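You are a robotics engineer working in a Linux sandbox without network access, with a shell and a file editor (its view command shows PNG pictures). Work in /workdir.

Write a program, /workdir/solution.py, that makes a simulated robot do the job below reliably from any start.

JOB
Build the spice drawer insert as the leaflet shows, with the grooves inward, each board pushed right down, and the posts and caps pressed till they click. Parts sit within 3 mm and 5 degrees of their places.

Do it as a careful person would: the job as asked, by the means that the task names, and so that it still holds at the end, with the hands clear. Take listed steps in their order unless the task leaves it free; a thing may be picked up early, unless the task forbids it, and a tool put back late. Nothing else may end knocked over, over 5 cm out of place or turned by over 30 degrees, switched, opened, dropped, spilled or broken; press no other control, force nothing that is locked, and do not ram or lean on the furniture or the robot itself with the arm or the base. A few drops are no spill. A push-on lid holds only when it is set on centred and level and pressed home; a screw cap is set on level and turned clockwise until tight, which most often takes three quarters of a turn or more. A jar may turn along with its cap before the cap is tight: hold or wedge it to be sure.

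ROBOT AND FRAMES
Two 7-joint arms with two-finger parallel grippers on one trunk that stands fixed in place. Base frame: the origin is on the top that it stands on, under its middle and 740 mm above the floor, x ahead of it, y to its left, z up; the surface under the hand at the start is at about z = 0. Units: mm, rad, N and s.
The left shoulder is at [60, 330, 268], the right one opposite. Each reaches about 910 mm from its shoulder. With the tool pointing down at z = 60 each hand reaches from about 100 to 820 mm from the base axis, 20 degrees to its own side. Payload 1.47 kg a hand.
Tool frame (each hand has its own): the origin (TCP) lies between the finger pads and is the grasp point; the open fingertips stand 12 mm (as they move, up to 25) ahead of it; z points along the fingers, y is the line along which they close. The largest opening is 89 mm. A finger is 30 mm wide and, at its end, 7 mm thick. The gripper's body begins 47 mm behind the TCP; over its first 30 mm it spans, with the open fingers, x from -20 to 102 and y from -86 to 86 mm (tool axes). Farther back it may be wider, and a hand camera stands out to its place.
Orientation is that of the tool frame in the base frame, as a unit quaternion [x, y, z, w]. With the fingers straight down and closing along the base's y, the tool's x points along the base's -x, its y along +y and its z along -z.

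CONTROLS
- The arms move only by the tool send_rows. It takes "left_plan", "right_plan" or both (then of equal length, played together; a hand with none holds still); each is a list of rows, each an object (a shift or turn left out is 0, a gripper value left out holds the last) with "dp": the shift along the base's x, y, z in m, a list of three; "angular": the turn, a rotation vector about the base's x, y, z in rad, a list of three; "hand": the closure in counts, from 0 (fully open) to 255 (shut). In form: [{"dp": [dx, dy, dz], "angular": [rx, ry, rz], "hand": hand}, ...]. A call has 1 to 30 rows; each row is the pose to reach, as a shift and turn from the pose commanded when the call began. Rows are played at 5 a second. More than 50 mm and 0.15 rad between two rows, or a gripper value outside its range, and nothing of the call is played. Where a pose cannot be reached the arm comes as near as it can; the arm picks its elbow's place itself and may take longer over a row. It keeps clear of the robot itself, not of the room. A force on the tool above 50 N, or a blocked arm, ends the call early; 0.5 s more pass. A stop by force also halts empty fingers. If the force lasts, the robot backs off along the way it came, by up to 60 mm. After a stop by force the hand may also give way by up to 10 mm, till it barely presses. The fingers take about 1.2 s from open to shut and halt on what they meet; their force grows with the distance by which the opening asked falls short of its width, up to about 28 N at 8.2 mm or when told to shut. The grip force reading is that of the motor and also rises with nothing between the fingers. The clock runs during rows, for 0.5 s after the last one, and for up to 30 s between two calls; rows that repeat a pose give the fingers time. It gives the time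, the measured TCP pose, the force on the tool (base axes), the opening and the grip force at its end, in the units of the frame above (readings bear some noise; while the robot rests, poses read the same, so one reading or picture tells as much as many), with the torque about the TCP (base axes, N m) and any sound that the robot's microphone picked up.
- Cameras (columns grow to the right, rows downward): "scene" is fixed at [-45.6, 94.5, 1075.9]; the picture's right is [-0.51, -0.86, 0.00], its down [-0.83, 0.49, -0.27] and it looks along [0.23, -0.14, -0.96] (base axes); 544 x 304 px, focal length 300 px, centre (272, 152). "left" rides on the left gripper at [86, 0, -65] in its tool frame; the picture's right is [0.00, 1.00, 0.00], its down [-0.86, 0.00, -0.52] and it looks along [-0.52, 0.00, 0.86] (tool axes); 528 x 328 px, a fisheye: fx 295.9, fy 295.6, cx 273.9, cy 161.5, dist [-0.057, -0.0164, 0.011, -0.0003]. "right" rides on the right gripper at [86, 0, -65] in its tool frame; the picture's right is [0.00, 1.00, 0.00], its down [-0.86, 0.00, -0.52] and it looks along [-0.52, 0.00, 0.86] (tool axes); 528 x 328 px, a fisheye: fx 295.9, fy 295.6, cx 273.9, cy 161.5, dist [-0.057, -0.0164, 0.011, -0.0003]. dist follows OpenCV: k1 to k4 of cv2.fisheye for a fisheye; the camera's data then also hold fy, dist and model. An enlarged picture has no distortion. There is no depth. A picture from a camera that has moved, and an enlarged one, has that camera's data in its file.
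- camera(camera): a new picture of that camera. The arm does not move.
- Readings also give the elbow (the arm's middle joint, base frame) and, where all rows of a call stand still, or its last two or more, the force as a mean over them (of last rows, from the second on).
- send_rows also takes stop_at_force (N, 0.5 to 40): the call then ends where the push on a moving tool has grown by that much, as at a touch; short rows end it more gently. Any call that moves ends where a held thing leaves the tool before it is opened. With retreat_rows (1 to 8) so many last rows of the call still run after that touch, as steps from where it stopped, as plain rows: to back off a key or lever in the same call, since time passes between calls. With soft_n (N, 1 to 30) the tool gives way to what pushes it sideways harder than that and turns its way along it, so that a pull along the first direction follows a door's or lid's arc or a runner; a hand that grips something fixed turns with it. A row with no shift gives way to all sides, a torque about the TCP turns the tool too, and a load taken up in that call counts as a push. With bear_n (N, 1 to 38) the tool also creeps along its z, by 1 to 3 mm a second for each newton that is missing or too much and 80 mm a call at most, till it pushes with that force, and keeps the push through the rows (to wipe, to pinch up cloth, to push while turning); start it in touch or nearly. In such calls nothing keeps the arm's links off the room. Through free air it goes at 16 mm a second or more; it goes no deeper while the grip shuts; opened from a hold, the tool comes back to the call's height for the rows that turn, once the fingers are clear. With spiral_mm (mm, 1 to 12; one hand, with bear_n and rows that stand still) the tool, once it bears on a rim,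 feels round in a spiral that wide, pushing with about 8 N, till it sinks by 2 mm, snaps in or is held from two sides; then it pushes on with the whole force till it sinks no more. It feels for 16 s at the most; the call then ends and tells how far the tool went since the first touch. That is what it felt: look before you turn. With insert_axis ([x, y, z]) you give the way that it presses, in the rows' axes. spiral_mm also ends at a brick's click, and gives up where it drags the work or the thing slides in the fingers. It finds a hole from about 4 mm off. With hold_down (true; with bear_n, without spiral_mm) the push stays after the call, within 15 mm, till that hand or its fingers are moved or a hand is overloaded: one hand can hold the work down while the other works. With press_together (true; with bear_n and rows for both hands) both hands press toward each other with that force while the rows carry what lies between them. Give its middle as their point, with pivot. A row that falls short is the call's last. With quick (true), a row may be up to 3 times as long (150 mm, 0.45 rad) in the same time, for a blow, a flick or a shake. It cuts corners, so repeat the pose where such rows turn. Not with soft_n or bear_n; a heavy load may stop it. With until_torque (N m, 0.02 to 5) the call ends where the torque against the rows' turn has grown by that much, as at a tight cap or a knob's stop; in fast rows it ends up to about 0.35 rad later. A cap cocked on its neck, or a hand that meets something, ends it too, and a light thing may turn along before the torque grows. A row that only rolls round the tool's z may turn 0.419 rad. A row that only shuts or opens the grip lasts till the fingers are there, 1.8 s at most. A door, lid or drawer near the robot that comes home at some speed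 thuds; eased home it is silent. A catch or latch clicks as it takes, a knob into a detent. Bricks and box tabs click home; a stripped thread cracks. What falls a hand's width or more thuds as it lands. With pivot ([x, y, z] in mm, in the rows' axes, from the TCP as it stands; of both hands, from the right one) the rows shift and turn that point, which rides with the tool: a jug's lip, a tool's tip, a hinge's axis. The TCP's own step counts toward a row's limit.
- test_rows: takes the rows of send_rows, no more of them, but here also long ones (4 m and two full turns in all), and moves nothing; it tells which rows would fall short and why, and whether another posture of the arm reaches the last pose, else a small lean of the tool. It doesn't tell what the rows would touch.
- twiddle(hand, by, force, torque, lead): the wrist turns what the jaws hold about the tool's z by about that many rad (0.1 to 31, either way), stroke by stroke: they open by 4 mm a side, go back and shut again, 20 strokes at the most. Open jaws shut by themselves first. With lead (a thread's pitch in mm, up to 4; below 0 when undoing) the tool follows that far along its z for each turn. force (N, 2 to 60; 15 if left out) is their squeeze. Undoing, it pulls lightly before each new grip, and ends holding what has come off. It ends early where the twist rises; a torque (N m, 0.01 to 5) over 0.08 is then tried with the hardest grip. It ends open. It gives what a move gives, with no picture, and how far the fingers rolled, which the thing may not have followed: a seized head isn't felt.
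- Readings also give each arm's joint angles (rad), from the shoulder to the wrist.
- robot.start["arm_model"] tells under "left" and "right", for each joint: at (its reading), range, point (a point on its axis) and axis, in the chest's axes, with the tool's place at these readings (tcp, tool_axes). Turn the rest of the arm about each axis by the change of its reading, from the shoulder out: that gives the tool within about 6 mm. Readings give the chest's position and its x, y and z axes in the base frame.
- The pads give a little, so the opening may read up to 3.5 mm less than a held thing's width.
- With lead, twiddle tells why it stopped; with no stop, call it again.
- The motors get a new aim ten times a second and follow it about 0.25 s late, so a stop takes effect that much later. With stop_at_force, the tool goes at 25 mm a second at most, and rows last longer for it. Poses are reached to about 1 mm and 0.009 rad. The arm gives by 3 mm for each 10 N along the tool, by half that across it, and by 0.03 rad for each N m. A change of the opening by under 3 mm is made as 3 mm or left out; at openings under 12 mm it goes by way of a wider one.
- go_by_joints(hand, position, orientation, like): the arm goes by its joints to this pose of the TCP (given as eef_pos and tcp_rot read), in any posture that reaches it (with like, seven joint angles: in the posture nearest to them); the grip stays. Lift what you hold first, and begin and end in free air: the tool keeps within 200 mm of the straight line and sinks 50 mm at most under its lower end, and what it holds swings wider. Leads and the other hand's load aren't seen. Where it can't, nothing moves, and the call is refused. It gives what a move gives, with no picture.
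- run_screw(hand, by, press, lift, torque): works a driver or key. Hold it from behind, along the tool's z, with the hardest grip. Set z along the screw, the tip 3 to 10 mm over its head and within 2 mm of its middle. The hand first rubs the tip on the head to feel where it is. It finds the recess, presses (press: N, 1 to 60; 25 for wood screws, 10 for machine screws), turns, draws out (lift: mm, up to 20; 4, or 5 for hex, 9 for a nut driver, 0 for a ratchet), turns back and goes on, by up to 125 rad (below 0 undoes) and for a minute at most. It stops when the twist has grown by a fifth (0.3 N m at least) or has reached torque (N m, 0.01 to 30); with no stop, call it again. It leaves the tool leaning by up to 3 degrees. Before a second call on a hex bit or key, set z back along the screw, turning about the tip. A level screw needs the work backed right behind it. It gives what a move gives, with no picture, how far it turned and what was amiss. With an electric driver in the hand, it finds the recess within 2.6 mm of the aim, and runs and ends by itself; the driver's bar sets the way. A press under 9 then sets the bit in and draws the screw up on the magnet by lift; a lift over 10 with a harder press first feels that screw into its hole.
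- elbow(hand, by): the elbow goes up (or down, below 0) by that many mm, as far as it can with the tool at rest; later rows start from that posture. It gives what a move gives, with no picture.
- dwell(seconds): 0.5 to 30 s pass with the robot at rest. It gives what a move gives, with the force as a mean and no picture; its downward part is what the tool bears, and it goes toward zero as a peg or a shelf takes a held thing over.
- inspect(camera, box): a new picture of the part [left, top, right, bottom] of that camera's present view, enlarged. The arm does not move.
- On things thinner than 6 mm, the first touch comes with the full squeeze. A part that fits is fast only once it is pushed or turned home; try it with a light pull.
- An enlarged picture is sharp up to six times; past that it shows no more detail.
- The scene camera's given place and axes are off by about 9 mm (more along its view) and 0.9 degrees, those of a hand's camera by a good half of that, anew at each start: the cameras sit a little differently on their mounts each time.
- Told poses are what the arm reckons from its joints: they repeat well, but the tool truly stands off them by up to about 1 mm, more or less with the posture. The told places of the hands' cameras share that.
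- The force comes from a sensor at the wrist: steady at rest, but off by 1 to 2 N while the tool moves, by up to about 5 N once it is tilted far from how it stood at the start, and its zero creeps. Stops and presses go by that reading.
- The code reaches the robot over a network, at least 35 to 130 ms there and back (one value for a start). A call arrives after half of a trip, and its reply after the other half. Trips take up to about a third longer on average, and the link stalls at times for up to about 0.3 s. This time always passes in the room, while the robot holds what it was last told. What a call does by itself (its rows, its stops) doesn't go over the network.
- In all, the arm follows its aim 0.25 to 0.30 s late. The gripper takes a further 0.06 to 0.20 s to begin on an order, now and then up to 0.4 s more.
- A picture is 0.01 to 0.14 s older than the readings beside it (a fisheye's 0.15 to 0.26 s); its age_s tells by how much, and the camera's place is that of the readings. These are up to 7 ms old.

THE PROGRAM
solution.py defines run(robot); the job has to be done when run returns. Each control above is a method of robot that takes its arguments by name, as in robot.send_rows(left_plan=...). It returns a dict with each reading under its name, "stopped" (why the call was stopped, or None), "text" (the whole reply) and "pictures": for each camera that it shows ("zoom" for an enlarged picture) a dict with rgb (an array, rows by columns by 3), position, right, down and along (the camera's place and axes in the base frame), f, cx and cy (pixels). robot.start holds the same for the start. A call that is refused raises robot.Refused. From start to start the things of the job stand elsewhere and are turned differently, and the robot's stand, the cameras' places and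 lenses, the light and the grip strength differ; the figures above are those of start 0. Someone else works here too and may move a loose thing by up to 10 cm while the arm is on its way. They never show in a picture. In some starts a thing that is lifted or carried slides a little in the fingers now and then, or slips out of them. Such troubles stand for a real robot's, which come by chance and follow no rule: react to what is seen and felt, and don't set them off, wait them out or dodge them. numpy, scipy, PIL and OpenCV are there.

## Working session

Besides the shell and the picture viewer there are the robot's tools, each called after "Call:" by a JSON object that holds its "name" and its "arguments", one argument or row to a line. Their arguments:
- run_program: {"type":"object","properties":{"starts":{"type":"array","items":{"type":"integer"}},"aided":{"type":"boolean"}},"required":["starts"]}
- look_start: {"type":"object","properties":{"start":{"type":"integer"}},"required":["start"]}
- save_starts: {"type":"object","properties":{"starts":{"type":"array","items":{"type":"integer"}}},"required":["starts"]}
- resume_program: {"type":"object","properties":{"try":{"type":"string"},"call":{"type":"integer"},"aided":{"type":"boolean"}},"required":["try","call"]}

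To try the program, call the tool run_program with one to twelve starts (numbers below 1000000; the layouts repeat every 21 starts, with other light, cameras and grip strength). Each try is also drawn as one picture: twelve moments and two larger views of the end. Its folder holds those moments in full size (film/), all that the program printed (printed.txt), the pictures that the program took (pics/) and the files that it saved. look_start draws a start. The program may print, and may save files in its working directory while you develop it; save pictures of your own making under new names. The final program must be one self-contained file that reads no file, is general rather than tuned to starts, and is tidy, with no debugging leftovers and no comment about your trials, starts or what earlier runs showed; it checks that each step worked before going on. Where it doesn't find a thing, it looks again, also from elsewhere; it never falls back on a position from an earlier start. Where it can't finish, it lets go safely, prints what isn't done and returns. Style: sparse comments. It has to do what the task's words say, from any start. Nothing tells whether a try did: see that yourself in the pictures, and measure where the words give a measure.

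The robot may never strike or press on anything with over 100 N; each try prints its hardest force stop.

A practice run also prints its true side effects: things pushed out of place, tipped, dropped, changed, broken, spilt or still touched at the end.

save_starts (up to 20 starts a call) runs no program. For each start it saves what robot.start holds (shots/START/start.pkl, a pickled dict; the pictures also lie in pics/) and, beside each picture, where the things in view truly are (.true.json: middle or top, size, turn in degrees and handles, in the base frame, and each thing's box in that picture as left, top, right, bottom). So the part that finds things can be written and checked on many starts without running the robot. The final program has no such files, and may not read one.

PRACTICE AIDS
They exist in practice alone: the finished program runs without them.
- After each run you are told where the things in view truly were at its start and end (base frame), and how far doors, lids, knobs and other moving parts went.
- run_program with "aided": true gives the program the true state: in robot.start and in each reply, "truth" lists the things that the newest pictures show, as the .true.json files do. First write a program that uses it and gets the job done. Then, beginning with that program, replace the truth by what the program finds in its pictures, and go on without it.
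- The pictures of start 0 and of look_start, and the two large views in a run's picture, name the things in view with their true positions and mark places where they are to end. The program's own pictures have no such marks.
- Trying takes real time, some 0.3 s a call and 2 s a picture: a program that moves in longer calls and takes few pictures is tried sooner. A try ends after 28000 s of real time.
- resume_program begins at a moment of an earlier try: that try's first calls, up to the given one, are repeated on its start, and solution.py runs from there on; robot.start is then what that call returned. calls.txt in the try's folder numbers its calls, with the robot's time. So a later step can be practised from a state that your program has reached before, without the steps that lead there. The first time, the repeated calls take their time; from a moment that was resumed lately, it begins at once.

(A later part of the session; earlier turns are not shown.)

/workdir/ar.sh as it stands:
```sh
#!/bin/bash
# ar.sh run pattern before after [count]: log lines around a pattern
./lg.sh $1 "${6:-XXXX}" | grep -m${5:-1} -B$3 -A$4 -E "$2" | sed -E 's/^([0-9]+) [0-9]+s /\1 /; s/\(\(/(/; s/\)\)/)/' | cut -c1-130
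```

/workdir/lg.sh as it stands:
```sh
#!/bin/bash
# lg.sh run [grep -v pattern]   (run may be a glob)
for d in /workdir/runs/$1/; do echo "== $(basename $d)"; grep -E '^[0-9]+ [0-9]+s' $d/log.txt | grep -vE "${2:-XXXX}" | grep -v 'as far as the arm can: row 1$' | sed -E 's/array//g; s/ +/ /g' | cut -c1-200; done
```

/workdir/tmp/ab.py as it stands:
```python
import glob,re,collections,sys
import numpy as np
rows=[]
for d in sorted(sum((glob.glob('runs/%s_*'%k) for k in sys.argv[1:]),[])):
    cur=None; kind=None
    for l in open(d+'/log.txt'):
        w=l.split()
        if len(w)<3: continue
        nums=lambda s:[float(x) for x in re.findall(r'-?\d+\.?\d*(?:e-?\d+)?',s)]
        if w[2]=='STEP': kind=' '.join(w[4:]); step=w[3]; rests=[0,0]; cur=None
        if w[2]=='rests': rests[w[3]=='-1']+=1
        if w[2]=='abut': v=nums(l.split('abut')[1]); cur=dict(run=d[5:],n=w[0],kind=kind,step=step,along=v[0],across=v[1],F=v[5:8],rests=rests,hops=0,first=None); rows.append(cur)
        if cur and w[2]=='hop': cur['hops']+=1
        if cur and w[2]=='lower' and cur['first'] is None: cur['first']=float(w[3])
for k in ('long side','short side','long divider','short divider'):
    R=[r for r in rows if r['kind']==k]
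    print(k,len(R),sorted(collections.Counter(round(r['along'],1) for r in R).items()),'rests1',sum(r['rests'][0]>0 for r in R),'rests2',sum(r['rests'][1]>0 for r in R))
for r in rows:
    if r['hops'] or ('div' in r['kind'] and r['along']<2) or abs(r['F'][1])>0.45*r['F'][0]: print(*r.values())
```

Call:
{"name": "run_program", "arguments": {
  "starts": [21,39,40,41,76,77,80,81,82,83,84,85],
  "aided": false
}}

```text
start 21: the program ran to its end; ended at 1319 s after 1130 calls; force stops 0; side effects: none; picture: runs/072_start21/film.png
truly, at the start (base frame, mm): insert base middle [328.0, -197.0, 6.0], turned -93.0 degrees; long side middle [310.0, 55.0, 28.0], turned 0.0 degrees; short side middle [275.0, -380.0, 28.0], turned 0.0 degrees; long divider middle [310.0, 125.0, 25.0], turned 0.0 degrees; long side middle [310.0, 20.0, 28.0], turned 0.0 degrees; short side middle [275.0, -415.0, 28.0], turned -180.0 degrees; long divider middle [310.0, 90.0, 25.0], turned 0.0 degrees; short divider middle [275.0, -450.0, 25.0], turned 0.0 degrees; short divider middle [275.0, -485.0, 25.0], turned 0.0 degrees; short divider middle [275.0, -520.0, 25.0], turned 0.0 degrees; corner post middle [59.0, 183.0, 11.0], turned 180.0 degrees; post cap middle [190.0, -614.0, 8.0], turned 159.0 degrees; corner post middle [190.0, 273.0, 11.0], turned -7.0 degrees; post cap middle [262.0, -566.0, 8.0], turned -88.0 degrees; corner post middle [320.0, 190.0, 39.0], turned -90.0 degrees; post cap middle [316.0, -585.0, 8.0], turned -41.0 degrees
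truly, at the end (base frame, mm): insert base middle [327.0, -199.0, 6.0], turned -93.0 degrees; long side middle [422.0, -203.0, 40.0], turned -93.0 degrees; short side middle [332.0, -64.0, 40.0], turned -3.0 degrees; long divider middle [358.0, -200.0, 37.0], turned 87.0 degrees; long side middle [232.0, -194.0, 40.0], turned 87.0 degrees; short side middle [320.0, -334.0, 40.0], turned 177.0 degrees; long divider middle [295.0, -197.0, 37.0], turned 87.0 degrees; short divider middle [323.0, -266.0, 37.0], turned -2.0 degrees; short divider middle [326.0, -199.0, 37.0], turned -3.0 degrees; short divider middle [329.0, -130.0, 37.0], turned -3.0 degrees; corner post middle [428.0, -68.0, 39.0], turned -3.0 degrees; post cap middle [238.0, -60.0, 76.0], turned -64.0 degrees; corner post middle [416.0, -338.0, 39.0], turned -3.0 degrees; post cap middle [416.0, -338.0, 76.0], turned 0.0 degrees; corner post middle [238.0, -60.0, 39.0], turned -92.0 degrees; post cap middle [428.0, -68.0, 76.0], turned 46.0 degrees
setback: the fingers did not close on a post
setback: a post slipped out of the fingers
the insert is built

start 39: the program ran to its end; ended at 1169 s after 946 calls; force stops 0; side effects: none; picture: runs/072_start39/film.png
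truly, at the start (base frame, mm): insert base middle [291.0, -187.0, 6.0], turned -102.0 degrees; long side middle [310.0, 55.0, 28.0], turned 0.0 degrees; short side middle [275.0, -380.0, 28.0], turned 0.0 degrees; long divider middle [310.0, 125.0, 25.0], turned 0.0 degrees; long side middle [310.0, 20.0, 28.0], turned 0.0 degrees; short side middle [275.0, -415.0, 28.0], turned -180.0 degrees; long divider middle [310.0, 90.0, 25.0], turned 0.0 degrees; short divider middle [275.0, -450.0, 25.0], turned 0.0 degrees; short divider middle [275.0, -485.0, 25.0], turned 0.0 degrees; short divider middle [275.0, -520.0, 25.0], turned 0.0 degrees; corner post middle [205.0, 267.0, 11.0], turned 148.0 degrees; post cap middle [149.0, -583.0, 8.0], turned 78.0 degrees; corner post middle [320.0, 283.0, 11.0], turned -79.0 degrees; post cap middle [395.0, -662.0, 8.0], turned 0.0 degrees; corner post middle [502.0, 286.0, 11.0], turned -95.0 degrees; post cap middle [288.0, -559.0, 8.0], turned 171.0 degrees
truly, at the end (base frame, mm): insert base middle [323.0, -195.0, 6.0], turned -101.0 degrees; long side middle [416.0, -214.0, 40.0], turned -101.0 degrees; short side middle [349.0, -62.0, 40.0], turned -11.0 degrees; long divider middle [354.0, -201.0, 37.0], turned 79.0 degrees; long side middle [230.0, -176.0, 40.0], turned 79.0 degrees; short side middle [296.0, -327.0, 40.0], turned 169.0 degrees; long divider middle [291.0, -188.0, 37.0], turned 79.0 degrees; short divider middle [310.0, -261.0, 37.0], turned -12.0 degrees; short divider middle [322.0, -194.0, 37.0], turned -11.0 degrees; short divider middle [335.0, -128.0, 37.0], turned -11.0 degrees; corner post middle [389.0, -346.0, 39.0], turned -102.0 degrees; post cap middle [256.0, -44.0, 76.0],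 turned -130.0 degrees; corner post middle [443.0, -81.0, 39.0], turned 168.0 degrees; post cap middle [389.0, -346.0, 76.0], turned 3.0 degrees; corner post middle [203.0, -308.0, 39.0], turned 78.0 degrees; post cap middle [443.0, -81.0, 76.0], turned -52.0 degrees
the insert is built

start 40: the program ran to its end; ended at 1103 s after 894 calls; force stops 0; side effects: none; picture: runs/072_start40/film.png
truly, at the start (base frame, mm): insert base middle [318.0, -178.0, 6.0], turned 164.0 degrees; long side middle [360.0, 55.0, 28.0], turned 0.0 degrees; short side middle [325.0, -380.0, 28.0], turned 0.0 degrees; long divider middle [360.0, 125.0, 25.0], turned 0.0 degrees; long side middle [360.0, 20.0, 28.0], turned 0.0 degrees; short side middle [325.0, -415.0, 28.0], turned -180.0 degrees; long divider middle [360.0, 90.0, 25.0], turned 0.0 degrees; short divider middle [325.0, -450.0, 25.0], turned 0.0 degrees; short divider middle [325.0, -485.0, 25.0], turned 0.0 degrees; short divider middle [325.0, -520.0, 25.0], turned 0.0 degrees; corner post middle [122.0, 209.0, 11.0], turned 164.0 degrees; post cap middle [190.0, -655.0, 8.0], turned -81.0 degrees; corner post middle [310.0, 190.0, 39.0], turned -90.0 degrees; post cap middle [296.0, -654.0, 8.0], turned 163.0 degrees; corner post middle [285.0, 262.0, 11.0], turned 51.0 degrees; post cap middle [474.0, -644.0, 8.0], turned -134.0 degrees
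truly, at the end (base frame, mm): insert base middle [321.0, -177.0, 6.0], turned 165.0 degrees; long side middle [295.0, -269.0, 40.0], turned 165.0 degrees; short side middle [190.0, -142.0, 40.0], turned 75.0 degrees; long divider middle [329.0, -146.0, 37.0], turned -15.0 degrees; long side middle [345.0, -85.0, 40.0], turned -15.0 degrees; short side middle [451.0, -211.0, 40.0], turned -105.0 degrees; long divider middle [312.0, -207.0, 37.0], turned -15.0 degrees; short divider middle [320.0, -177.0, 37.0], turned 75.0 degrees; short divider middle [255.0, -160.0, 37.0], turned 75.0 degrees; short divider middle [386.0, -193.0, 37.0], turned 74.0 degrees; post cap middle [426.0, -304.0, 76.0], turned 9.0 degrees; corner post middle [166.0, -234.0, 39.0], turned 165.0 degrees; post cap middle [476.0, -120.0, 76.0], turned -136.0 degrees; corner post middle [215.0, -50.0, 39.0], turned 75.0 degrees; post cap middle [215.0, -50.0, 76.0], turned -75.0 degrees; corner post middle [426.0, -304.0, 39.0], turned 75.0 degrees
the insert is built

start 41: the program ran to its end; ended at 1338 s after 1142 calls; force stops 0; side effects: none; picture: runs/072_start41/film.png
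truly, at the start (base frame, mm): insert base middle [304.0, -187.0, 6.0], turned -86.0 degrees; long side middle [310.0, 55.0, 28.0], turned 0.0 degrees; short side middle [275.0, -380.0, 28.0], turned 0.0 degrees; long divider middle [310.0, 125.0, 25.0], turned 0.0 degrees; long side middle [310.0, 20.0, 28.0], turned 0.0 degrees; short side middle [275.0, -415.0, 28.0], turned -180.0 degrees; long divider middle [310.0, 90.0, 25.0], turned 0.0 degrees; short divider middle [275.0, -450.0, 25.0], turned 0.0 degrees; short divider middle [275.0, -485.0, 25.0], turned 0.0 degrees; short divider middle [275.0, -520.0, 25.0], turned 0.0 degrees; corner post middle [65.0, 202.0, 11.0], turned -126.0 degrees; post cap middle [84.0, -550.0, 8.0], turned -61.0 degrees; corner post middle [152.0, 267.0, 11.0], turned 174.0 degrees; post cap middle [242.0, -624.0, 8.0], turned 162.0 degrees; corner post middle [235.0, 275.0, 11.0], turned 103.0 degrees; post cap middle [338.0, -588.0, 8.0], turned 118.0 degrees
truly, at the end (base frame, mm): insert base middle [302.0, -189.0, 6.0], turned -86.0 degrees; long side middle [397.0, -182.0, 40.0], turned -86.0 degrees; short side middle [292.0, -55.0, 40.0], turned 4.0 degrees; long divider middle [333.0, -187.0, 37.0], turned 94.0 degrees; long side middle [207.0, -196.0, 40.0], turned 94.0 degrees; short side middle [311.0, -324.0, 40.0], turned -176.0 degrees; long divider middle [270.0, -191.0, 37.0], turned 94.0 degrees; short divider middle [306.0, -257.0, 37.0], turned 4.0 degrees; short divider middle [301.0, -189.0, 37.0], turned 4.0 degrees; short divider middle [296.0, -122.0, 37.0], turned 4.0 degrees; corner post middle [387.0, -48.0, 39.0], turned -176.0 degrees; post cap middle [217.0, -331.0, 76.0], turned 33.0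 degrees; corner post middle [407.0, -317.0, 39.0], turned -86.0 degrees; post cap middle [197.0, -62.0, 76.0], turned -43.0 degrees; corner post middle [217.0, -331.0, 39.0], turned 5.0 degrees; post cap middle [387.0, -48.0, 76.0], turned 151.0 degrees
setback: a post is not where it was
setback: a post is not where it was
the insert is built

start 76: the program ran to its end; ended at 1198 s after 981 calls; force stops 0; side effects: none; picture: runs/072_start76/film.png
truly, at the start (base frame, mm): insert base middle [311.0, -182.0, 6.0], turned -91.0 degrees; long side middle [310.0, 55.0, 28.0], turned 0.0 degrees; short side middle [275.0, -380.0, 28.0], turned 0.0 degrees; long divider middle [310.0, 125.0, 25.0], turned 0.0 degrees; long side middle [310.0, 20.0, 28.0], turned 0.0 degrees; short side middle [275.0, -415.0, 28.0], turned -180.0 degrees; long divider middle [310.0, 90.0, 25.0], turned 0.0 degrees; short divider middle [275.0, -450.0, 25.0], turned 0.0 degrees; short divider middle [275.0, -485.0, 25.0], turned 0.0 degrees; short divider middle [275.0, -520.0, 25.0], turned 0.0 degrees; post cap middle [109.0, -570.0, 8.0], turned 132.0 degrees; corner post middle [260.0, 190.0, 39.0], turned -90.0 degrees; post cap middle [181.0, -594.0, 8.0], turned -95.0 degrees; corner post middle [270.0, 303.0, 11.0], turned -177.0 degrees; post cap middle [457.0, -594.0, 8.0], turned -77.0 degrees; corner post middle [426.0, 257.0, 11.0], turned -71.0 degrees
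truly, at the end (base frame, mm): insert base middle [311.0, -182.0, 6.0], turned -91.0 degrees; long side middle [406.0, -183.0, 40.0], turned -91.0 degrees; short side middle [311.0, -47.0, 40.0], turned -1.0 degrees; long divider middle [342.0, -182.0, 37.0], turned 89.0 degrees; long side middle [215.0, -181.0, 40.0], turned 89.0 degrees; short side middle [309.0, -318.0, 40.0], turned 179.0 degrees; long divider middle [278.0, -182.0, 37.0], turned 89.0 degrees; short divider middle [309.0, -250.0, 37.0], turned -1.0 degrees; short divider middle [310.0, -182.0, 37.0], turned -1.0 degrees; short divider middle [310.0, -114.0, 37.0], turned -1.0 degrees; corner post middle [214.0, -316.0, 39.0], turned 89.0 degrees; post cap middle [407.0, -48.0, 76.0], turned -91.0 degrees; corner post middle [217.0, -46.0, 39.0], turned -91.0 degrees; post cap middle [217.0, -46.0, 76.0], turned 80.0 degrees; corner post middle [407.0, -48.0, 39.0], turned 179.0 degrees; post cap middle [214.0, -316.0, 76.0], turned -163.0 degrees
setback: the fingers did not close on a cap
the insert is built

start 77: the program ran to its end; ended at 1251 s after 1006 calls; force stops 0; side effects: none; picture: runs/072_start77/film.png
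truly, at the start (base frame, mm): insert base middle [318.0, -188.0, 6.0], turned -78.0 degrees; long side middle [310.0, 55.0, 28.0], turned 0.0 degrees; short side middle [275.0, -380.0, 28.0], turned 0.0 degrees; long divider middle [310.0, 125.0, 25.0], turned 0.0 degrees; long side middle [310.0, 20.0, 28.0], turned 0.0 degrees; short side middle [275.0, -415.0, 28.0], turned -180.0 degrees; long divider middle [310.0, 90.0, 25.0], turned 0.0 degrees; short divider middle [275.0, -450.0, 25.0], turned 0.0 degrees; short divider middle [275.0, -485.0, 25.0], turned 0.0 degrees; short divider middle [275.0, -520.0, 25.0], turned 0.0 degrees; corner post middle [123.0, 170.0, 11.0], turned 125.0 degrees; post cap middle [103.0, -598.0, 8.0], turned 40.0 degrees; corner post middle [399.0, 305.0, 11.0], turned -4.0 degrees; post cap middle [274.0, -637.0, 8.0], turned -139.0 degrees; corner post middle [524.0, 139.0, 11.0], turned 86.0 degrees; post cap middle [339.0, -582.0, 8.0], turned -96.0 degrees
truly, at the end (base frame, mm): insert base middle [319.0, -190.0, 6.0], turned -77.0 degrees; long side middle [412.0, -168.0, 40.0], turned -77.0 degrees; short side middle [289.0, -58.0, 40.0], turned 13.0 degrees; long divider middle [349.0, -182.0, 37.0], turned 103.0 degrees; long side middle [225.0, -210.0, 40.0], turned 103.0 degrees; short side middle [348.0, -322.0, 40.0], turned -167.0 degrees; long divider middle [287.0, -196.0, 37.0], turned 103.0 degrees; short divider middle [333.0, -256.0, 37.0], turned 12.0 degrees; short divider middle [318.0, -189.0, 37.0], turned 13.0 degrees; short divider middle [304.0, -123.0, 37.0], turned 13.0 degrees; corner post middle [441.0, -301.0, 39.0], turned -167.0 degrees; post cap middle [197.0, -78.0, 76.0], turned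 146.0 degrees; corner post middle [255.0, -342.0, 39.0], turned -78.0 degrees; post cap middle [441.0, -301.0, 76.0], turned -4.0 degrees; corner post middle [382.0, -37.0, 39.0], turned -168.0 degrees; post cap middle [382.0, -37.0, 76.0], turned -54.0 degrees
setback: the fingers did not close on a post
the insert is built

start 80: the program ran to its end; ended at 1232 s after 1043 calls; force stops 0; side effects: none; picture: runs/072_start80/film.png
truly, at the start (base frame, mm): insert base middle [292.0, -188.0, 6.0], turned -85.0 degrees; long side middle [310.0, 55.0, 28.0], turned 0.0 degrees; short side middle [275.0, -380.0, 28.0], turned 0.0 degrees; long divider middle [310.0, 125.0, 25.0], turned 0.0 degrees; long side middle [310.0, 20.0, 28.0], turned 0.0 degrees; short side middle [275.0, -415.0, 28.0], turned -180.0 degrees; long divider middle [310.0, 90.0, 25.0], turned 0.0 degrees; short divider middle [275.0, -450.0, 25.0], turned 0.0 degrees; short divider middle [275.0, -485.0, 25.0], turned 0.0 degrees; short divider middle [275.0, -520.0, 25.0], turned 0.0 degrees; corner post middle [58.0, 165.0, 11.0], turned -157.0 degrees; corner post middle [232.0, 273.0, 11.0], turned -83.0 degrees; post cap middle [264.0, -633.0, 8.0], turned 107.0 degrees; corner post middle [318.0, 252.0, 11.0], turned -171.0 degrees; post cap middle [250.0, -718.0, 8.0], turned -112.0 degrees; corner post middle [502.0, 254.0, 11.0], turned -159.0 degrees
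truly, at the end (base frame, mm): insert base middle [293.0, -192.0, 6.0], turned -85.0 degrees; long side middle [387.0, -184.0, 40.0], turned -85.0 degrees; short side middle [281.0, -58.0, 40.0], turned 5.0 degrees; long divider middle [324.0, -189.0, 37.0], turned 95.0 degrees; long side middle [198.0, -200.0, 40.0], turned 95.0 degrees; short side middle [303.0, -327.0, 40.0], turned -175.0 degrees; long divider middle [260.0, -195.0, 37.0], turned 95.0 degrees; short divider middle [297.0, -259.0, 37.0], turned 5.0 degrees; short divider middle [292.0, -192.0, 37.0], turned 5.0 degrees; short divider middle [286.0, -124.0, 37.0], turned 5.0 degrees; corner post middle [377.0, -50.0, 39.0], turned 5.0 degrees; post cap middle [187.0, -65.0, 76.0], turned 144.0 degrees; corner post middle [398.0, -319.0, 39.0], turned 94.0 degrees; post cap middle [209.0, -335.0, 76.0], turned 112.0 degrees; corner post middle [187.0, -65.0, 39.0], turned -175.0 degrees; post cap middle [377.0, -50.0, 76.0], turned 178.0 degrees
setback: stopped in row 12 (left hand): the arm was blocked (arm near the robot's body); the commanded pose is now the measured one
the insert is built

start 81: the program ran to its end; ended at 1109 s after 926 calls; force stops 0; side effects: none; picture: runs/072_start81/film.png
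truly, at the start (base frame, mm): insert base middle [291.0, -187.0, 6.0], turned -102.0 degrees; long side middle [310.0, 55.0, 28.0], turned 0.0 degrees; short side middle [275.0, -380.0, 28.0], turned 0.0 degrees; long divider middle [310.0, 125.0, 25.0], turned 0.0 degrees; long side middle [310.0, 20.0, 28.0], turned 0.0 degrees; short side middle [275.0, -415.0, 28.0], turned -180.0 degrees; long divider middle [310.0, 90.0, 25.0], turned 0.0 degrees; short divider middle [275.0, -450.0, 25.0], turned 0.0 degrees; short divider middle [275.0, -485.0, 25.0], turned 0.0 degrees; short divider middle [275.0, -520.0, 25.0], turned 0.0 degrees; corner post middle [205.0, 267.0, 11.0], turned 148.0 degrees; post cap middle [149.0, -583.0, 8.0], turned 78.0 degrees; corner post middle [320.0, 283.0, 11.0], turned -79.0 degrees; post cap middle [395.0, -662.0, 8.0], turned 0.0 degrees; corner post middle [502.0, 286.0, 11.0], turned -95.0 degrees; post cap middle [288.0, -559.0, 8.0], turned 171.0 degrees
truly, at the end (base frame, mm): insert base middle [321.0, -194.0, 6.0], turned -101.0 degrees; long side middle [415.0, -213.0, 40.0], turned -101.0 degrees; short side middle [347.0, -62.0, 40.0], turned -11.0 degrees; long divider middle [352.0, -200.0, 37.0], turned 79.0 degrees; long side middle [228.0, -175.0, 40.0], turned 79.0 degrees; short side middle [295.0, -327.0, 40.0], turned 169.0 degrees; long divider middle [289.0, -188.0, 37.0], turned 79.0 degrees; short divider middle [308.0, -260.0, 37.0], turned -11.0 degrees; short divider middle [320.0, -194.0, 37.0], turned -11.0 degrees; short divider middle [334.0, -128.0, 37.0], turned -11.0 degrees; corner post middle [388.0, -345.0, 39.0], turned -101.0 degrees; post cap middle [255.0, -43.0, 76.0],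 turned -160.0 degrees; corner post middle [441.0, -81.0, 39.0], turned 78.0 degrees; post cap middle [388.0, -345.0, 76.0], turned -12.0 degrees; corner post middle [202.0, -308.0, 39.0], turned 78.0 degrees; post cap middle [441.0, -81.0, 76.0], turned -39.0 degrees
the insert is built

start 82: the program ran to its end; ended at 1130 s after 994 calls; force stops 0; side effects: none; picture: runs/072_start82/film.png
truly, at the start (base frame, mm): insert base middle [318.0, -178.0, 6.0], turned 164.0 degrees; long side middle [360.0, 55.0, 28.0], turned 0.0 degrees; short side middle [325.0, -380.0, 28.0], turned 0.0 degrees; long divider middle [360.0, 125.0, 25.0], turned 0.0 degrees; long side middle [360.0, 20.0, 28.0], turned 0.0 degrees; short side middle [325.0, -415.0, 28.0], turned -180.0 degrees; long divider middle [360.0, 90.0, 25.0], turned 0.0 degrees; short divider middle [325.0, -450.0, 25.0], turned 0.0 degrees; short divider middle [325.0, -485.0, 25.0], turned 0.0 degrees; short divider middle [325.0, -520.0, 25.0], turned 0.0 degrees; corner post middle [122.0, 209.0, 11.0], turned 164.0 degrees; post cap middle [190.0, -655.0, 8.0], turned -81.0 degrees; corner post middle [310.0, 190.0, 39.0], turned -90.0 degrees; post cap middle [296.0, -654.0, 8.0], turned 163.0 degrees; corner post middle [285.0, 262.0, 11.0], turned 51.0 degrees; post cap middle [474.0, -644.0, 8.0], turned -134.0 degrees
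truly, at the end (base frame, mm): insert base middle [319.0, -178.0, 6.0], turned 164.0 degrees; long side middle [293.0, -270.0, 40.0], turned 164.0 degrees; short side middle [189.0, -142.0, 40.0], turned 74.0 degrees; long divider middle [327.0, -147.0, 37.0], turned -16.0 degrees; long side middle [344.0, -86.0, 40.0], turned -16.0 degrees; short side middle [449.0, -215.0, 40.0], turned -106.0 degrees; long divider middle [310.0, -209.0, 37.0], turned -16.0 degrees; short divider middle [319.0, -178.0, 37.0], turned 74.0 degrees; short divider middle [254.0, -159.0, 37.0], turned 74.0 degrees; short divider middle [384.0, -197.0, 37.0], turned 74.0 degrees; corner post middle [474.0, -123.0, 39.0], turned 164.0 degrees; post cap middle [423.0, -306.0, 76.0], turned -4.0 degrees; corner post middle [163.0, -233.0, 39.0], turned 164.0 degrees; post cap middle [474.0, -123.0, 76.0], turned -77.0 degrees; corner post middle [214.0, -50.0, 39.0], turned 74.0 degrees; post cap middle [163.0, -233.0, 76.0], turned -90.0 degrees
setback: a post slipped out of the fingers
setback: a post met something above its seat
the insert is built

start 83: the program ran to its end; ended at 1149 s after 1003 calls; force stops 0; side effects: none; picture: runs/072_start83/film.png
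truly, at the start (base frame, mm): insert base middle [304.0, -187.0, 6.0], turned -86.0 degrees; long side middle [310.0, 55.0, 28.0], turned 0.0 degrees; short side middle [275.0, -380.0, 28.0], turned 0.0 degrees; long divider middle [310.0, 125.0, 25.0], turned 0.0 degrees; long side middle [310.0, 20.0, 28.0], turned 0.0 degrees; short side middle [275.0, -415.0, 28.0], turned -180.0 degrees; long divider middle [310.0, 90.0, 25.0], turned 0.0 degrees; short divider middle [275.0, -450.0, 25.0], turned 0.0 degrees; short divider middle [275.0, -485.0, 25.0], turned 0.0 degrees; short divider middle [275.0, -520.0, 25.0], turned 0.0 degrees; corner post middle [65.0, 202.0, 11.0], turned -126.0 degrees; post cap middle [84.0, -550.0, 8.0], turned -61.0 degrees; corner post middle [152.0, 267.0, 11.0], turned 174.0 degrees; post cap middle [242.0, -624.0, 8.0], turned 162.0 degrees; corner post middle [235.0, 275.0, 11.0], turned 103.0 degrees; post cap middle [338.0, -588.0, 8.0], turned 118.0 degrees
truly, at the end (base frame, mm): insert base middle [301.0, -189.0, 6.0], turned -86.0 degrees; long side middle [396.0, -183.0, 40.0], turned -86.0 degrees; short side middle [293.0, -54.0, 40.0], turned 4.0 degrees; long divider middle [333.0, -187.0, 37.0], turned 94.0 degrees; long side middle [206.0, -196.0, 40.0], turned 94.0 degrees; short side middle [310.0, -324.0, 40.0], turned -176.0 degrees; long divider middle [269.0, -191.0, 37.0], turned 94.0 degrees; short divider middle [305.0, -257.0, 37.0], turned 4.0 degrees; short divider middle [300.0, -189.0, 37.0], turned 4.0 degrees; short divider middle [296.0, -121.0, 37.0], turned 4.0 degrees; corner post middle [388.0, -48.0, 39.0], turned -176.0 degrees; post cap middle [215.0, -329.0, 76.0], turned 33.0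 degrees; corner post middle [405.0, -318.0, 39.0], turned -86.0 degrees; post cap middle [198.0, -60.0, 76.0], turned -73.0 degrees; corner post middle [215.0, -329.0, 39.0], turned 4.0 degrees; post cap middle [388.0, -48.0, 76.0], turned 151.0 degrees
the insert is built

start 84: the program ran to its end; ended at 1695 s after 1523 calls; force stops 0; side effects: none; picture: runs/072_start84/film.png
truly, at the start (base frame, mm): insert base middle [328.0, -197.0, 6.0], turned -93.0 degrees; long side middle [310.0, 55.0, 28.0], turned 0.0 degrees; short side middle [275.0, -380.0, 28.0], turned 0.0 degrees; long divider middle [310.0, 125.0, 25.0], turned 0.0 degrees; long side middle [310.0, 20.0, 28.0], turned 0.0 degrees; short side middle [275.0, -415.0, 28.0], turned -180.0 degrees; long divider middle [310.0, 90.0, 25.0], turned 0.0 degrees; short divider middle [275.0, -450.0, 25.0], turned 0.0 degrees; short divider middle [275.0, -485.0, 25.0], turned 0.0 degrees; short divider middle [275.0, -520.0, 25.0], turned 0.0 degrees; corner post middle [59.0, 183.0, 11.0], turned 180.0 degrees; post cap middle [190.0, -614.0, 8.0], turned 159.0 degrees; corner post middle [190.0, 273.0, 11.0], turned -7.0 degrees; post cap middle [262.0, -566.0, 8.0], turned -88.0 degrees; corner post middle [320.0, 190.0, 39.0], turned -90.0 degrees; post cap middle [316.0, -585.0, 8.0], turned -41.0 degrees
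truly, at the end (base frame, mm): insert base middle [326.0, -196.0, 6.0], turned -92.0 degrees; long side middle [421.0, -200.0, 40.0], turned -92.0 degrees; short side middle [332.0, -61.0, 40.0], turned -2.0 degrees; long divider middle [294.0, -194.0, 37.0], turned 88.0 degrees; long side middle [231.0, -192.0, 40.0], turned 88.0 degrees; short side middle [320.0, -331.0, 40.0], turned 178.0 degrees; long divider middle [358.0, -197.0, 37.0], turned 88.0 degrees; short divider middle [323.0, -264.0, 37.0], turned -3.0 degrees; short divider middle [325.0, -196.0, 37.0], turned -2.0 degrees; short divider middle [328.0, -128.0, 37.0], turned -2.0 degrees; corner post middle [427.0, -65.0, 39.0], turned 177.0 degrees; post cap middle [237.0, -57.0, 76.0], turned -18.0 degrees; corner post middle [226.0, -327.0, 39.0], turned 178.0 degrees; post cap middle [416.0, -335.0, 76.0], turned 0.0 degrees; corner post middle [237.0, -57.0, 39.0], turned -92.0 degrees; post cap middle [427.0, -65.0, 76.0], turned 44.0 degrees
setback: the fingers did not close on a post
setback: there is no clear way
setback: there is no clear way
setback: a post slipped out of the fingers
setback: a short side stuck on its way down
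setback: a long divider stuck on its way down
the insert is built

start 85: the program ran to its end; ended at 1217 s after 1015 calls; force stops 0; side effects: none; picture: runs/072_start85/film.png
truly, at the start (base frame, mm): insert base middle [375.0, -179.0, 6.0], turned -81.0 degrees; long side middle [360.0, 55.0, 28.0], turned 0.0 degrees; short side middle [325.0, -380.0, 28.0], turned 0.0 degrees; long divider middle [360.0, 125.0, 25.0], turned 0.0 degrees; long side middle [360.0, 20.0, 28.0], turned 0.0 degrees; short side middle [325.0, -415.0, 28.0], turned -180.0 degrees; long divider middle [360.0, 90.0, 25.0], turned 0.0 degrees; short divider middle [325.0, -450.0, 25.0], turned 0.0 degrees; short divider middle [325.0, -485.0, 25.0], turned 0.0 degrees; short divider middle [325.0, -520.0, 25.0], turned 0.0 degrees; corner post middle [200.0, 238.0, 11.0], turned 173.0 degrees; post cap middle [305.0, -577.0, 8.0], turned 36.0 degrees; corner post middle [304.0, 312.0, 11.0], turned 80.0 degrees; post cap middle [227.0, -694.0, 8.0], turned 43.0 degrees; corner post middle [399.0, 252.0, 11.0], turned -155.0 degrees; post cap middle [533.0, -611.0, 8.0], turned -35.0 degrees
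truly, at the end (base frame, mm): insert base middle [374.0, -180.0, 6.0], turned -80.0 degrees; long side middle [467.0, -163.0, 40.0], turned -80.0 degrees; short side middle [350.0, -47.0, 40.0], turned 10.0 degrees; long divider middle [405.0, -174.0, 37.0], turned 100.0 degrees; long side middle [280.0, -197.0, 40.0], turned 100.0 degrees; short side middle [397.0, -314.0, 40.0], turned -170.0 degrees; long divider middle [342.0, -186.0, 37.0], turned 100.0 degrees; short divider middle [373.0, -180.0, 37.0], turned 10.0 degrees; short divider middle [362.0, -114.0, 37.0], turned 10.0 degrees; short divider middle [385.0, -247.0, 37.0], turned 10.0 degrees; corner post middle [444.0, -31.0, 39.0], turned 100.0 degrees; post cap middle [490.0, -297.0, 76.0], turned 167.0 degrees; corner post middle [303.0, -330.0, 39.0], turned 10.0 degrees; post cap middle [444.0, -31.0, 76.0], turned 83.0 degrees; corner post middle [257.0, -64.0, 39.0], turned 100.0 degrees; post cap middle [303.0, -330.0, 76.0], turned -40.0 degrees
truly, parts that move: black screws bin turns from 0 (shut) to 42 (open) degrees: -0 at the start, -0 to -0 on the way, -0 at the end; red caps bin turns from 0 (shut) to 42 (open) degrees: -0 at the start, -0 to -0 on the way, -0 at the end
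setback: the fingers did not close on a post
the insert is built
```

```bash
cd /workdir && python tmp/ab.py 072; ./lg.sh 072_start84 'track|in hand|align|press|rub ' | head -170
```

```text
long side 25 [(0.0, 2), (1.2, 7), (2.4, 9), (3.6, 5), (4.8, 1), (8.0, 1)] rests1 3 rests2 4
short side 26 [(-1.2, 1), (0.0, 1), (1.2, 3), (2.4, 16), (3.6, 4), (4.4, 1)] rests1 2 rests2 2
long divider 25 [(3.0, 10), (4.2, 11), (5.4, 2), (6.6, 2)] rests1 0 rests2 0
short divider 36 [(1.8, 2), (3.0, 3), (4.2, 12), (5.4, 19)] rests1 0 rests2 0
072_start40 643 short divider 10 4.2 0.0 [2.76, 0.14, -0.3] [0, 0] 1 42.2
072_start40 737 short divider 12 1.8 0.0 [2.48, -1.08, -0.3] [0, 0] 2 37.6
072_start41 605 long side 5 1.2 0.0 [2.39, 1.14, -1.4] [0, 0] 0 0.0
072_start77 716 short divider 10 1.8 0.0 [1.61, -0.57, -0.6] [0, 0] 4 41.4
072_start84 968 short side 7 1.2 -1.0 [3.09, 0.23, -1.9] [2, 0] 10 9.1
072_start84 1028 short side 7 2.4 0.0 [1.77, 0.87, -0.7] [0, 0] 0 0.2
072_start84 1139 long divider 9 3.0 0.0 [2.6, 0.01, -1.0] [0, 0] 10 13.4
== 072_start84
55 70s cal left 4 [ 328.12 -197.06 12. ] 87.16 1.0 [-4.02 -4.06 -0.34 -1.76 0.01 9.46]
82 102s cal right 6 [ 328.65 -197.3 12. ] 87.18 1.0 [ 5.62 0.66 -5.33 2.73 -6.61 0.25]
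82 102s loose [('capC', 4), ('long dividerB', 2), ('long sideB', 2), ('postL', 3), ('postS', 1), ('short dividerB', 3), ('short sideB', 2)]
82 102s STEP 0 post
82 102s room 150
84 102s plan right post 0 [0. 0.5 0. ] [320. 190.] [-90. -0. -0.] [-93. -0. -0.]
89 123s examine post 1 (([ 0.8 , -0.87, -0.49]), -0.0)
94 130s grip post 22 22.0 [ 0.17 0.48 -0.17] [-0.1 -0.2 0.4]
105 142s lower 8.7 [-0.7 -0.5 -0.2] [-0.05 0.02 0.02] False
107 147s lower 0.7 [-0.1 -0.2 0.6] [0. 0.01 0.01] False
112 151s heard: snap
117 157s STEP 1 post
119 157s plan right post 0 [1. 1.2 0.1] [ 83. 186.] [10. 52. -0.] [-123. -38. 0.]
124 164s examine post 1 (([-2.09, 0.7 , 0. ]), 4.6)
130 175s plan left post 0 [1.5 0.7 0.7] [507. 196.] [100. -22. 0.] [147. 68. 0.]
135 180s examine post 1 (([-0.9 , 1.23, 0. ]), 1.0)
142 190s grip post 22 0.0 [ 0.23 0.09 -0.06] [-2.2 1.2 -0.3]
142 190s SETBACK the fingers did not close on a post
180 239s base [-0.02 -1.04 0. ] -0.2 [0.99, 0.99, 0.99]
180 239s loose [('capC', 4), ('long dividerB', 2), ('long sideB', 2), ('postL', 3), ('short dividerB', 3), ('short sideB', 2)]
180 239s STEP 1 post
210 257s plan right post 12 [ 1. 0.7 20. ] [190. 271.] [-170. -0. -0.] [-153. -0. -0.]
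216 270s examine post 1 (([0.28, 1.77, 0. ]), -2.4)
221 278s grip post 22 22.0 [0.26 0.65 0.15] [0.2 0.1 0.3]
226 287s lower 17.2 [0.2 0. 0.7] [ 0.01 -0.05 0.01] False
244 295s plan right post 2 [4. 1.2 0.4] [ 81. 184.] [10. 52. -0.] [-123. -38. 0.]
255 310s right hand out of reach, approached as far as the arm can: row 15 (row 15: the arm would meet the other arm; short by 9.0 mm and 0.0 rad)
263 317s SETBACK there is no clear way
265 319s STEP 1 post
279 323s plan left post 2 [4.5 1. 0.4] [ 318. -203.] [ 27. -22. 0.] [147. 68. 0.]
285 332s examine post 1 (([-0.78, -0.27, 0. ]), -0.2)
292 341s grip post 22 22.0 [0.31 0.14 0. ] [0.2 0. 0. ]
298 354s lower 18.6 [ 4.8 -2.8 0.4] [ 0.1 0.28 -0.1 ] False
303 364s left hand out of reach, approached as far as the arm can: row 12 (row 12: joint 6, 7 at its end (1 is at the shoulder); short by 5.0 mm and 0.0 rad)
308 366s left hand out of reach, approached as far as the arm can: row 1 (row 1: joint 6, 7 at its end (1 is at the shoulder); short by 8.0 mm and 0.0 rad)
313 372s plan right post 0 [1.2 3.1 0.7] [ 327. -284.] [147. -15. 0.] [177. -15. -0.]
318 377s examine post 1 (([ 0.27, -0.3 , -0.16]), -0.3)
323 384s grip post 22 22.0 [ 0.1 -0.19 0.32] [-0.5 -0.6 0.3]
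334 395s lower 1.4 [-1. -0.5 1.8] [ 0.13 -0.13 -0.02] False
338 399s heard: snap
343 405s STEP 2 post
358 410s plan left post 3 [1.5 1.5 1.2] [ 81. 184.] [10. 52. -0.] [-123. -38. 0.]
364 418s examine post 1 (([-0.76, 1.84, 0. ]), 4.5)
385 427s plan left post 13 [ 1.5 0.6 20. ] [491. 144.] [100. -0. -0.] [117. -0. -0.]
390 434s examine post 1 (([-0.78, 1.93, 0. ]), 2.2)
395 442s grip post 22 22.0 [0.08 0.15 0.37] [ 0. 0. -0.3]
400 450s lower 17.7 [-0.4 0.4 0.2] [-0.05 -0.08 0. ] False
407 461s plan right post 0 [0. 0.9 0.1] [ 335. -209.] [117. -30. -0.] [-93. 60. -0.]
412 466s examine post 1 (([ 1.08, -3.47, 0. ]), -0.1)
419 475s grip post 22 22.0 [ 0.21 -0.23 -0.01] [-0.5 -1.4 -0.1]
424 485s lower 21.1 [ 1.2 -0.9 0.1] [0.15 0.07 0.12] False
428 488s plan right post 0 [0. 0.5 0.5] [ 334. -112.] [177. -0. -0.] [-93. -0. -0.]
434 496s examine post 1 (([-0.76, 0. , -0.16]), 0.1)
439 503s grip post 22 22.0 [ 0.32 -0.01 -0.56] [0.1 0.1 0.1]
450 515s lower 9.3 [-0.3 0.1 -0.3] [ 0.03 -0.03 0.01] False
452 520s lower 1.5 [-0.5 -0.2 0.9] [0. 0. 0.01] False
457 524s heard: snap
461 529s STEP 3 post
463 529s plan right post 0 [1. 3.8 0.1] [ 79. 188.] [15. 52. 0.] [-123. -38. 0.]
466 536s right hand out of reach, approached as far as the arm can: row 10 (row 10: the arm would meet the other arm; short by 12.0 mm and 0.0 rad)
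471 543s SETBACK there is no clear way
473 544s STEP 3 post
642 548s plan left post 58 [ 4. 4.1 20.5] [ 58. 182.] [ 15. -30. -0.] [-153. -30. 0.]
648 581s examine post 1 (([-0.2, 0.3, 0. ]), -0.2)
653 588s grip post 22 22.0 [-0.22 -0.08 0.33] [ 1.4 -0.3 0. ]
660 600s lower 19.1 [1. 0.4 0.4] [0. 0.08 0.02] False
667 610s plan right post 0 [0. 0.5 0.2] [ 341. -191.] [-153. -30. 0.] [-93. 60. -0.]
672 615s examine post 1 (([ 0.44, -0.53, 0. ]), 0.0)
679 624s grip post 22 22.0 [-0.31 0.29 0.41] [-1.1 -0.9 0.5]
680 626s STOP stopped in row 4 (right hand): the held thing left the tool; the commanded pose is now the measured one
680 626s SETBACK a post slipped out of the fingers
715 668s base [-0.27 -1.24 0. ] -0.1 [0.99, 0.99, 0.99]
715 668s loose [('capC', 4), ('long dividerB', 2), ('long sideB', 2), ('postL', 1), ('short dividerB', 3), ('short sideB', 2)]
715 668s STEP 3 post
719 683s plan left post 0 [0.5 1. 0.4] [ 343. -191.] [-150. -30. 0.] [57. 60. -0.]
725 692s examine post 1 (([-3.1 , -0.23, 0. ]), -3.6)
732 702s grip post 22 22.0 [-0.15 0.38 -0.15] [-0.8 0. -0.4]
738 715s lower 18.3 [ 1.7 -1.3 0. ] [ 0.04 0.15 -0.26] False
744 723s plan right post 0 [0. 0.8 0.6] [ 333. -113.] [147. -0. -0.] [-93. -0. -0.]
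749 728s examine post 1 (([ 1.01, 0.57, -0.02]), 0.2)
754 736s grip post 22 22.0 [-0.07 0.57 -0.21] [ 0.1 -0.5 0. ]
765 750s lower 0.8 [-0.2 -0.3 1. ] [-0.01 0.03 0.02] False
770 754s heard: snap
775 760s STEP 4 long side
780 767s plan right long side 0 [0. 3.1 2. ] [311. 20.] [-180. -0. -0.] [-93. -0. -0.]
789 780s grip long side 8 8.0 [ 0.24 0.31 -0.43] [-0.1 0.1 0. ]
807 799s probe 1 [ -1.2 0. 0. 6. -12. ]
808 800s abut [ 0. 0. 0. 6. -12.] [ 1.52 -0.32 -0.9 ]
814 806s probe -1 [-1.2 0. 0. 6. 0. ]
816 815s lower 5.7 [ 0.2 -0.2 -0.1] [ 0.06 -0.02 0.01] False
823 823s STEP 5 long side
828 828s lower -1.1 [0.2 0.4 1.6] [0.04 0.02 0.03] False
834 833s home long side -1.3 21.2 False
836 836s STEP 5 long side
838 836s plan right long side 0 [2. 0.6 0.9] [336. 55.] [-180. -0. -0.] [87. -0. -0.]
847 848s grip long side 8 8.0 [ 0.56 0.15 -0.51] [ 0.4 -0.2 0.1]
868 869s probe 1 [ -1.2 0. 0. 6. -12. ]
871 872s abut [ 2.4 0. 0. 6. -12. ] [ 2.31 -0.19 -0.6 ]
877 878s probe -1 [1.2 0. 0. 6. 0. ]
879 888s lower -0.5 [-0.7 -0.3 0.4] [ 0.06 0.03 -0.12] False
886 896s STEP 6 short side
888 896s plan right short side 0 [0. 3.7 0.1] [ 288. -381.] [-180. -0. -0.] [177. -0. -0.]
897 908s grip short side 8 8.0 [ 0.31 0.3 -0.45] [ 0.2 -0.1 -0.2]
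915 926s probe 1 [ -1.2 0. 0. 6. -12. ]
918 929s abut [ 2.4 0. 0. 6. -12. ] [ 2.22 -0.38 -0.8 ]
924 936s probe -1 [1.2 0. 0. 6. 0. ]
926 945s lower 0.1 [ 0.6 -0.3 0.6] [0.06 0.12 0.02] False
931 950s STEP 7 short side
933 950s plan right short side 0 [0. 0.9 0. ] [ 288. -415.] [-180. -0. -0.] [177. -0. -0.]
942 962s grip short side 8 8.0 [-0.19 0.47 0.18] [ 0.1 -0.3 0.2]
961 979s rests 1 [ -1.2 0. 0. -1.2 -12. ] 1.4 0.2
962 981s rests 1 [ -1.2 1. 0. -1.2 -12. ] 2.9 0.3
966 986s probe 1 [ -1.2 -1. 0. 6. -12. ]
968 988s abut [ 1.2 -1. 0. 6. -12. ] [ 3.09 0.23 -1.9 ]
974 994s probe -1 [ 0. -1. 0. 6. 0.]
976 1002s lower 9.1 [ 0.1 -0.1 1.1] [ 0.08 0.18 -0.01] False
977 1004s hop [1.2 0. ]
978 1006s lower 10.4 [ 0.1 -0.4 0.3] [ 0.05 0.16 -0.03] False
979 1007s hop [-1.2 0. ]
980 1009s lower 10.0 [ 2.8 -2.6 0. ] [ 0.02 0.17 -0.09] False
981 1010s hop [0. 1.2]
982 1012s lower 9.7 [ 1.2 -1.2 -0.5] [ 0.01 0.1 -0.17] False
983 1013s hop [ 0. -1.2]
984 1015s lower 9.1 [ 0.7 -0.2 0. ] [ 0.04 0.18 -0.24] False
985 1017s hop [2.4 0. ]
986 1019s lower 9.8 [ 0.3 -0.5 -0.5] [ 0.01 0.08 -0.18] False
987 1020s hop [-2.4 0. ]
988 1022s lower 9.7 [ 1.3 -0.6 0.1] [0.08 0.09 0.02] False
989 1023s hop [1.2 1.2]
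990 1026s lower 8.0 [ 0.2 -0.9 -0.9] [0.07 0.04 0. ] False
991 1027s hop [-1.2 -1.2]
992 1029s lower 9.0 [ 1. -0.4 -0.2] [ 0.14 0.11 -0.01] False
993 1030s hop [ 1.2 -1.2]
994 1032s lower 9.0 [ 0.6 0.4 -0.1] [ 0.07 0.16 -0.06] False
995 1033s hop [-1.2 1.2]
996 1035s lower 8.6 [ 0.5 -0.7 0.2] [0.01 0.14 0. ] False
996 1035s SETBACK a short side stuck on its way down
997 1037s STEP 7 short side
1001 1044s lower 11.4 [-0.3 -0.4 0.9] [0.14 0.04 0.05] False
1007 1049s levelled 5.2
1025 1067s probe 1 [ -1.2 0. 0. 6. -12. ]
1028 1070s abut [ 2.4 0. 0. 6. -12. ] [ 1.77 0.87 -0.7 ]
1034 1077s probe -1 [1.2 0. 0. 6. 0. ]
1036 1086s lower 0.2 [ 0. -0.3 0. ] [ 0.01 -0.03 0. ] False
1045 1096s STEP 8 long divider
1047 1096s plan right long divider 0 [0. 0.7 0.1] [311. 124.] [-180. -0. -0.] [-92. -0. -0.]
1056 1108s grip long divider 5 5.2 [ 0.27 0.34 -0.15] [ 0.4 -0.1 -0.2]
1074 1127s probe 1 [ 0.6 0. 0. 6. -12. ]
1076 1129s abut [ 3. 0. 0. 6. -12.] [ 4.2 0.09 -1.09]
1082 1135s probe -1 [-0.6 0. 0. 6. 0. ]
1084 1144s lower 6.7 [ 0.4 -0.4 0.1] [0.02 0.02 0.03] False
1091 1151s STEP 9 long divider
1096 1158s lower -1.2 [ 0.3 -0.5 0.9] [0.05 0.06 0.02] False
1102 1163s home long divider -1.2 21.5 False
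1104 1166s STEP 9 long divider
1110 1176s plan right long divider 0 [2. 0.6 0.1] [335. 90.] [-180. -0. -0.] [-92. -0. -0.]
1119 1189s grip long divider 5 5.2 [0.41 0.34 0.04] [0.5 0.5 0.1]
1137 1208s probe 1 [ 0.6 0. 0. 6. -12. ]
1139 1210s abut [ 3. 0. 0. 6. -12.] [ 2.6 0.01 -1. ]
1145 1216s probe -1 [-0.6 0. 0. 6. 0. ]
1147 1224s lower 13.4 [ 0.4 -0.4 0.4] [0.04 0.06 0.02] False
1148 1225s hop [1.2 0. ]
1149 1227s lower 13.6 [0.5 0. 0.1] [0.01 0.06 0.01] False
1150 1228s hop [-1.2 0. ]
1151 1230s lower 13.6 [ 0.2 -0.5 -0.1] [0.06 0.04 0.03] False
1152 1231s hop [0. 1.2]
1153 1233s lower 13.7 [ 0.3 -0.6 -0.3] [0.1 0.04 0.02] False
1154 1234s hop [ 0. -1.2]
1155 1236s lower 13.3 [ 0.5 -0.8 0.2] [0.14 0.04 0.01] False
```

```bash
cd /workdir && for s in 21 76 77 85; do ./ar.sh 072_start$s 'did not close' 6 3; done; ./ar.sh 072_start80 'arm was blocked' 4 6 1; ./ar.sh 072_start82 'slipped out' 6 22 1 'track|in hand'
```

```text
192 heard: snap
192 press 62.9 [-3.2 1.5 25.2] True [ 0.4 -0.4]
197 STEP 2 post
238 plan right post 12 [ 1. 0.7 20. ] [190. 271.] [-170. -0. -0.] [-153. -0. -0.]
244 examine post 1 ([1.46, 2.22, 0. ]), -2.6)
249 grip post 22 0.0 [-0.55 -0.91 0.48] [-0.3 -0.1 0. ]
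249 SETBACK the fingers did not close on a post
284 base [-0.71 0.32 0. ] 0.1 [1.0, 1.0, 1.0]
284 loose [('capC', 4), ('long dividerB', 2), ('long sideB', 2), ('postL', 2), ('short dividerB', 3), ('short sideB', 2)]
284 STEP 2 post
802 press 94.4 [-2. -3.1 16.7] True [-0.1 -0.3]
806 STEP 14 cap
808 plan right cap 0 [2.5 0.5 0. ] [ 458. -592.] [180. -30. -0.] [179. -30. -0.]
813 identify Cap 1.02 0.99 0 180
813 examine cap 1 [ 0.44 -2.01 0. ]
818 grip cap 27 0.0 [-0.2 0.02 -0.2 ] [-1.5 0.1 -0.5]
818 SETBACK the fingers did not close on a cap
852 base [-0.42 -0.45 0. ] 0.1 [0.84, 0.84, 0.18]
852 loose [('capC', 3)]
852 STEP 14 cap
268 heard: snap
268 press 62.8 [-3.3 -0.4 23.4] True [-0.1 0.2]
273 STEP 3 post
275 plan right post 0 [ 1. 2.1 20. ] [522. 137.] [-80. -0. -0.] [-137. -0. -0.]
281 examine post 1 ([2.64, 1.01, 0. ]), 1.3)
286 grip post 22 0.0 [-0.33 0.69 -0.65] [ 0.2 -0.2 -0.5]
286 SETBACK the fingers did not close on a post
321 base [0.12 0.5 0. ] 0.0 [0.99, 0.99, 0.13]
321 loose [('capC', 4), ('long dividerB', 2), ('long sideB', 2), ('postL', 1), ('short dividerB', 3), ('short sideB', 2)]
321 STEP 3 post
196 heard: snap
196 press 63.1 [-1.2 -0.4 17.5] True [-0.1 0.1]
200 STEP 2 post
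209 plan left post 0 [0.5 0.5 0.1] [215. 239.] [-170. -30. -0.] [100. 60. 0.]
214 examine post 1 ([-2.74, 0.78, 0. ]), -2.4)
219 grip post 22 0.0 [ 0.15 -0.01 0.47] [-0.1 0.1 -0.3]
219 SETBACK the fingers did not close on a post
251 base [-0.12 -0.11 0. ] 0.0 [1.0, 1.0, 0.35]
251 loose [('capC', 4), ('long dividerB', 2), ('long sideB', 2), ('postL', 2), ('short dividerB', 3), ('short sideB', 2)]
251 STEP 2 post
206 heard: snap
206 press 61.1 [-2.1 -0.6 29.5] True [0.6 0.5]
210 STEP 2 post
217 plan left post 3 [2.5 3.9 0.5] [224. 296.] [110. 60. 0.] [-176. -30. 0.]
219 STOP stopped in row 12 (left hand): the arm was blocked (arm near the robot's body); the commanded pose is now the measured on
219 SETBACK stopped in row 12 (left hand): the arm was blocked (arm near the robot's body); the commanded pose is now the measured
221 STEP 2 post
245 plan right post 14 [ 1. 0.9 20. ] [232. 274.] [-70. -0. -0.] [-146. -0. -0.]
251 examine post 1 ([ 0.6 , -1.23, 0. ]), 1.8)
256 grip post 22 21.9 [ 0.45 -0.21 0.61] [-0.2 -0.9 2.8]
261 lower 17.5 [-0.2 -0.3 1.2] [ 0.02 -0.11 0. ] False
278 lower 18.5 [ 0.9 -1.6 0.7] [ 0.09 0.09 -0.13] False
285 right hand out of reach, approached as far as the arm can: row 2 (row 2: joint 6, 7 at its end (1 is at the shoulder); short b
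288 plan right post 0 [0. 0.8 0. ] [ 318. -175.] [134. -0. -0.] [-106. -0. -0.]
293 examine post 1 ([ 0.12, -0.06, -0.42]), -0.3)
298 grip post 22 22.0 [-0.11 -0.14 0.11] [-0.3 0.1 -0.1]
302 STOP stopped in row 5 (right hand): the held thing left the tool; the commanded pose is now the measured one
302 SETBACK a post slipped out of the fingers
336 base [-0.94 -0.8 0. ] 0.0 [0.99, 0.99, 0.44]
336 loose [('capC', 4), ('long dividerB', 2), ('long sideB', 2), ('postS', 1), ('short dividerB', 3), ('short sideB', 2)]
336 STEP 3 post
338 plan right post 0 [1.2 3. 0. ] [ 318. -164.] [-130. -15. -0.] [-106. -15. 0.]
344 examine post 1 ([2.1 , 0.4 , 0.75]), 2.9)
349 grip post 22 22.0 [-0.14 0.29 0.17] [ 0.4 -0.6 0.3]
355 align [ 1.21 1.69 -40.55] [-5.86 -0.4 -3.71]
357 SETBACK a post met something above its seat
358 STEP 3 post
362 lower 31.6 [-0.3 0.1 0.6] [-0.01 0.02 0. ] False
366 plan right post 0 [1.2 1.1 0. ] [ 315. -176.] [-166. 15. -0.] [-106. 15. 0.]
371 examine post 1 ([-0.58, -0.88, -0.55]), -0.5)
376 grip post 22 22.0 [ 0.07 -0.14 -0.48] [-0.3 0.5 0.2]
382 align [ -0.07 -0.73 -40.8 ] [ 4.78 -0.34 6.31]
386 align [-0.18 -0.15 0. ] [-1.12 6.22 -2.81]
387 lower 9.6 [-0.2 0.7 -0.6] [-0.08 -0.04 -0.01] False
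388 rub 1.2 3.0 [-0.9 0.4 -0.4]
389 lower 0.6 [0.1 1.1 0.1] [-0.09 -0.09 -0.03] False
390 press 62.5 [-0.4 0.5 3.3] False [0.4 0.4]
391 press 62.3 [-1.6 -1.7 9.7] False [0.4 0.4]
392 heard: snap
392 press 61.4 [-3.6 -4.4 14.8] True [ 0.2 -0.1]
```

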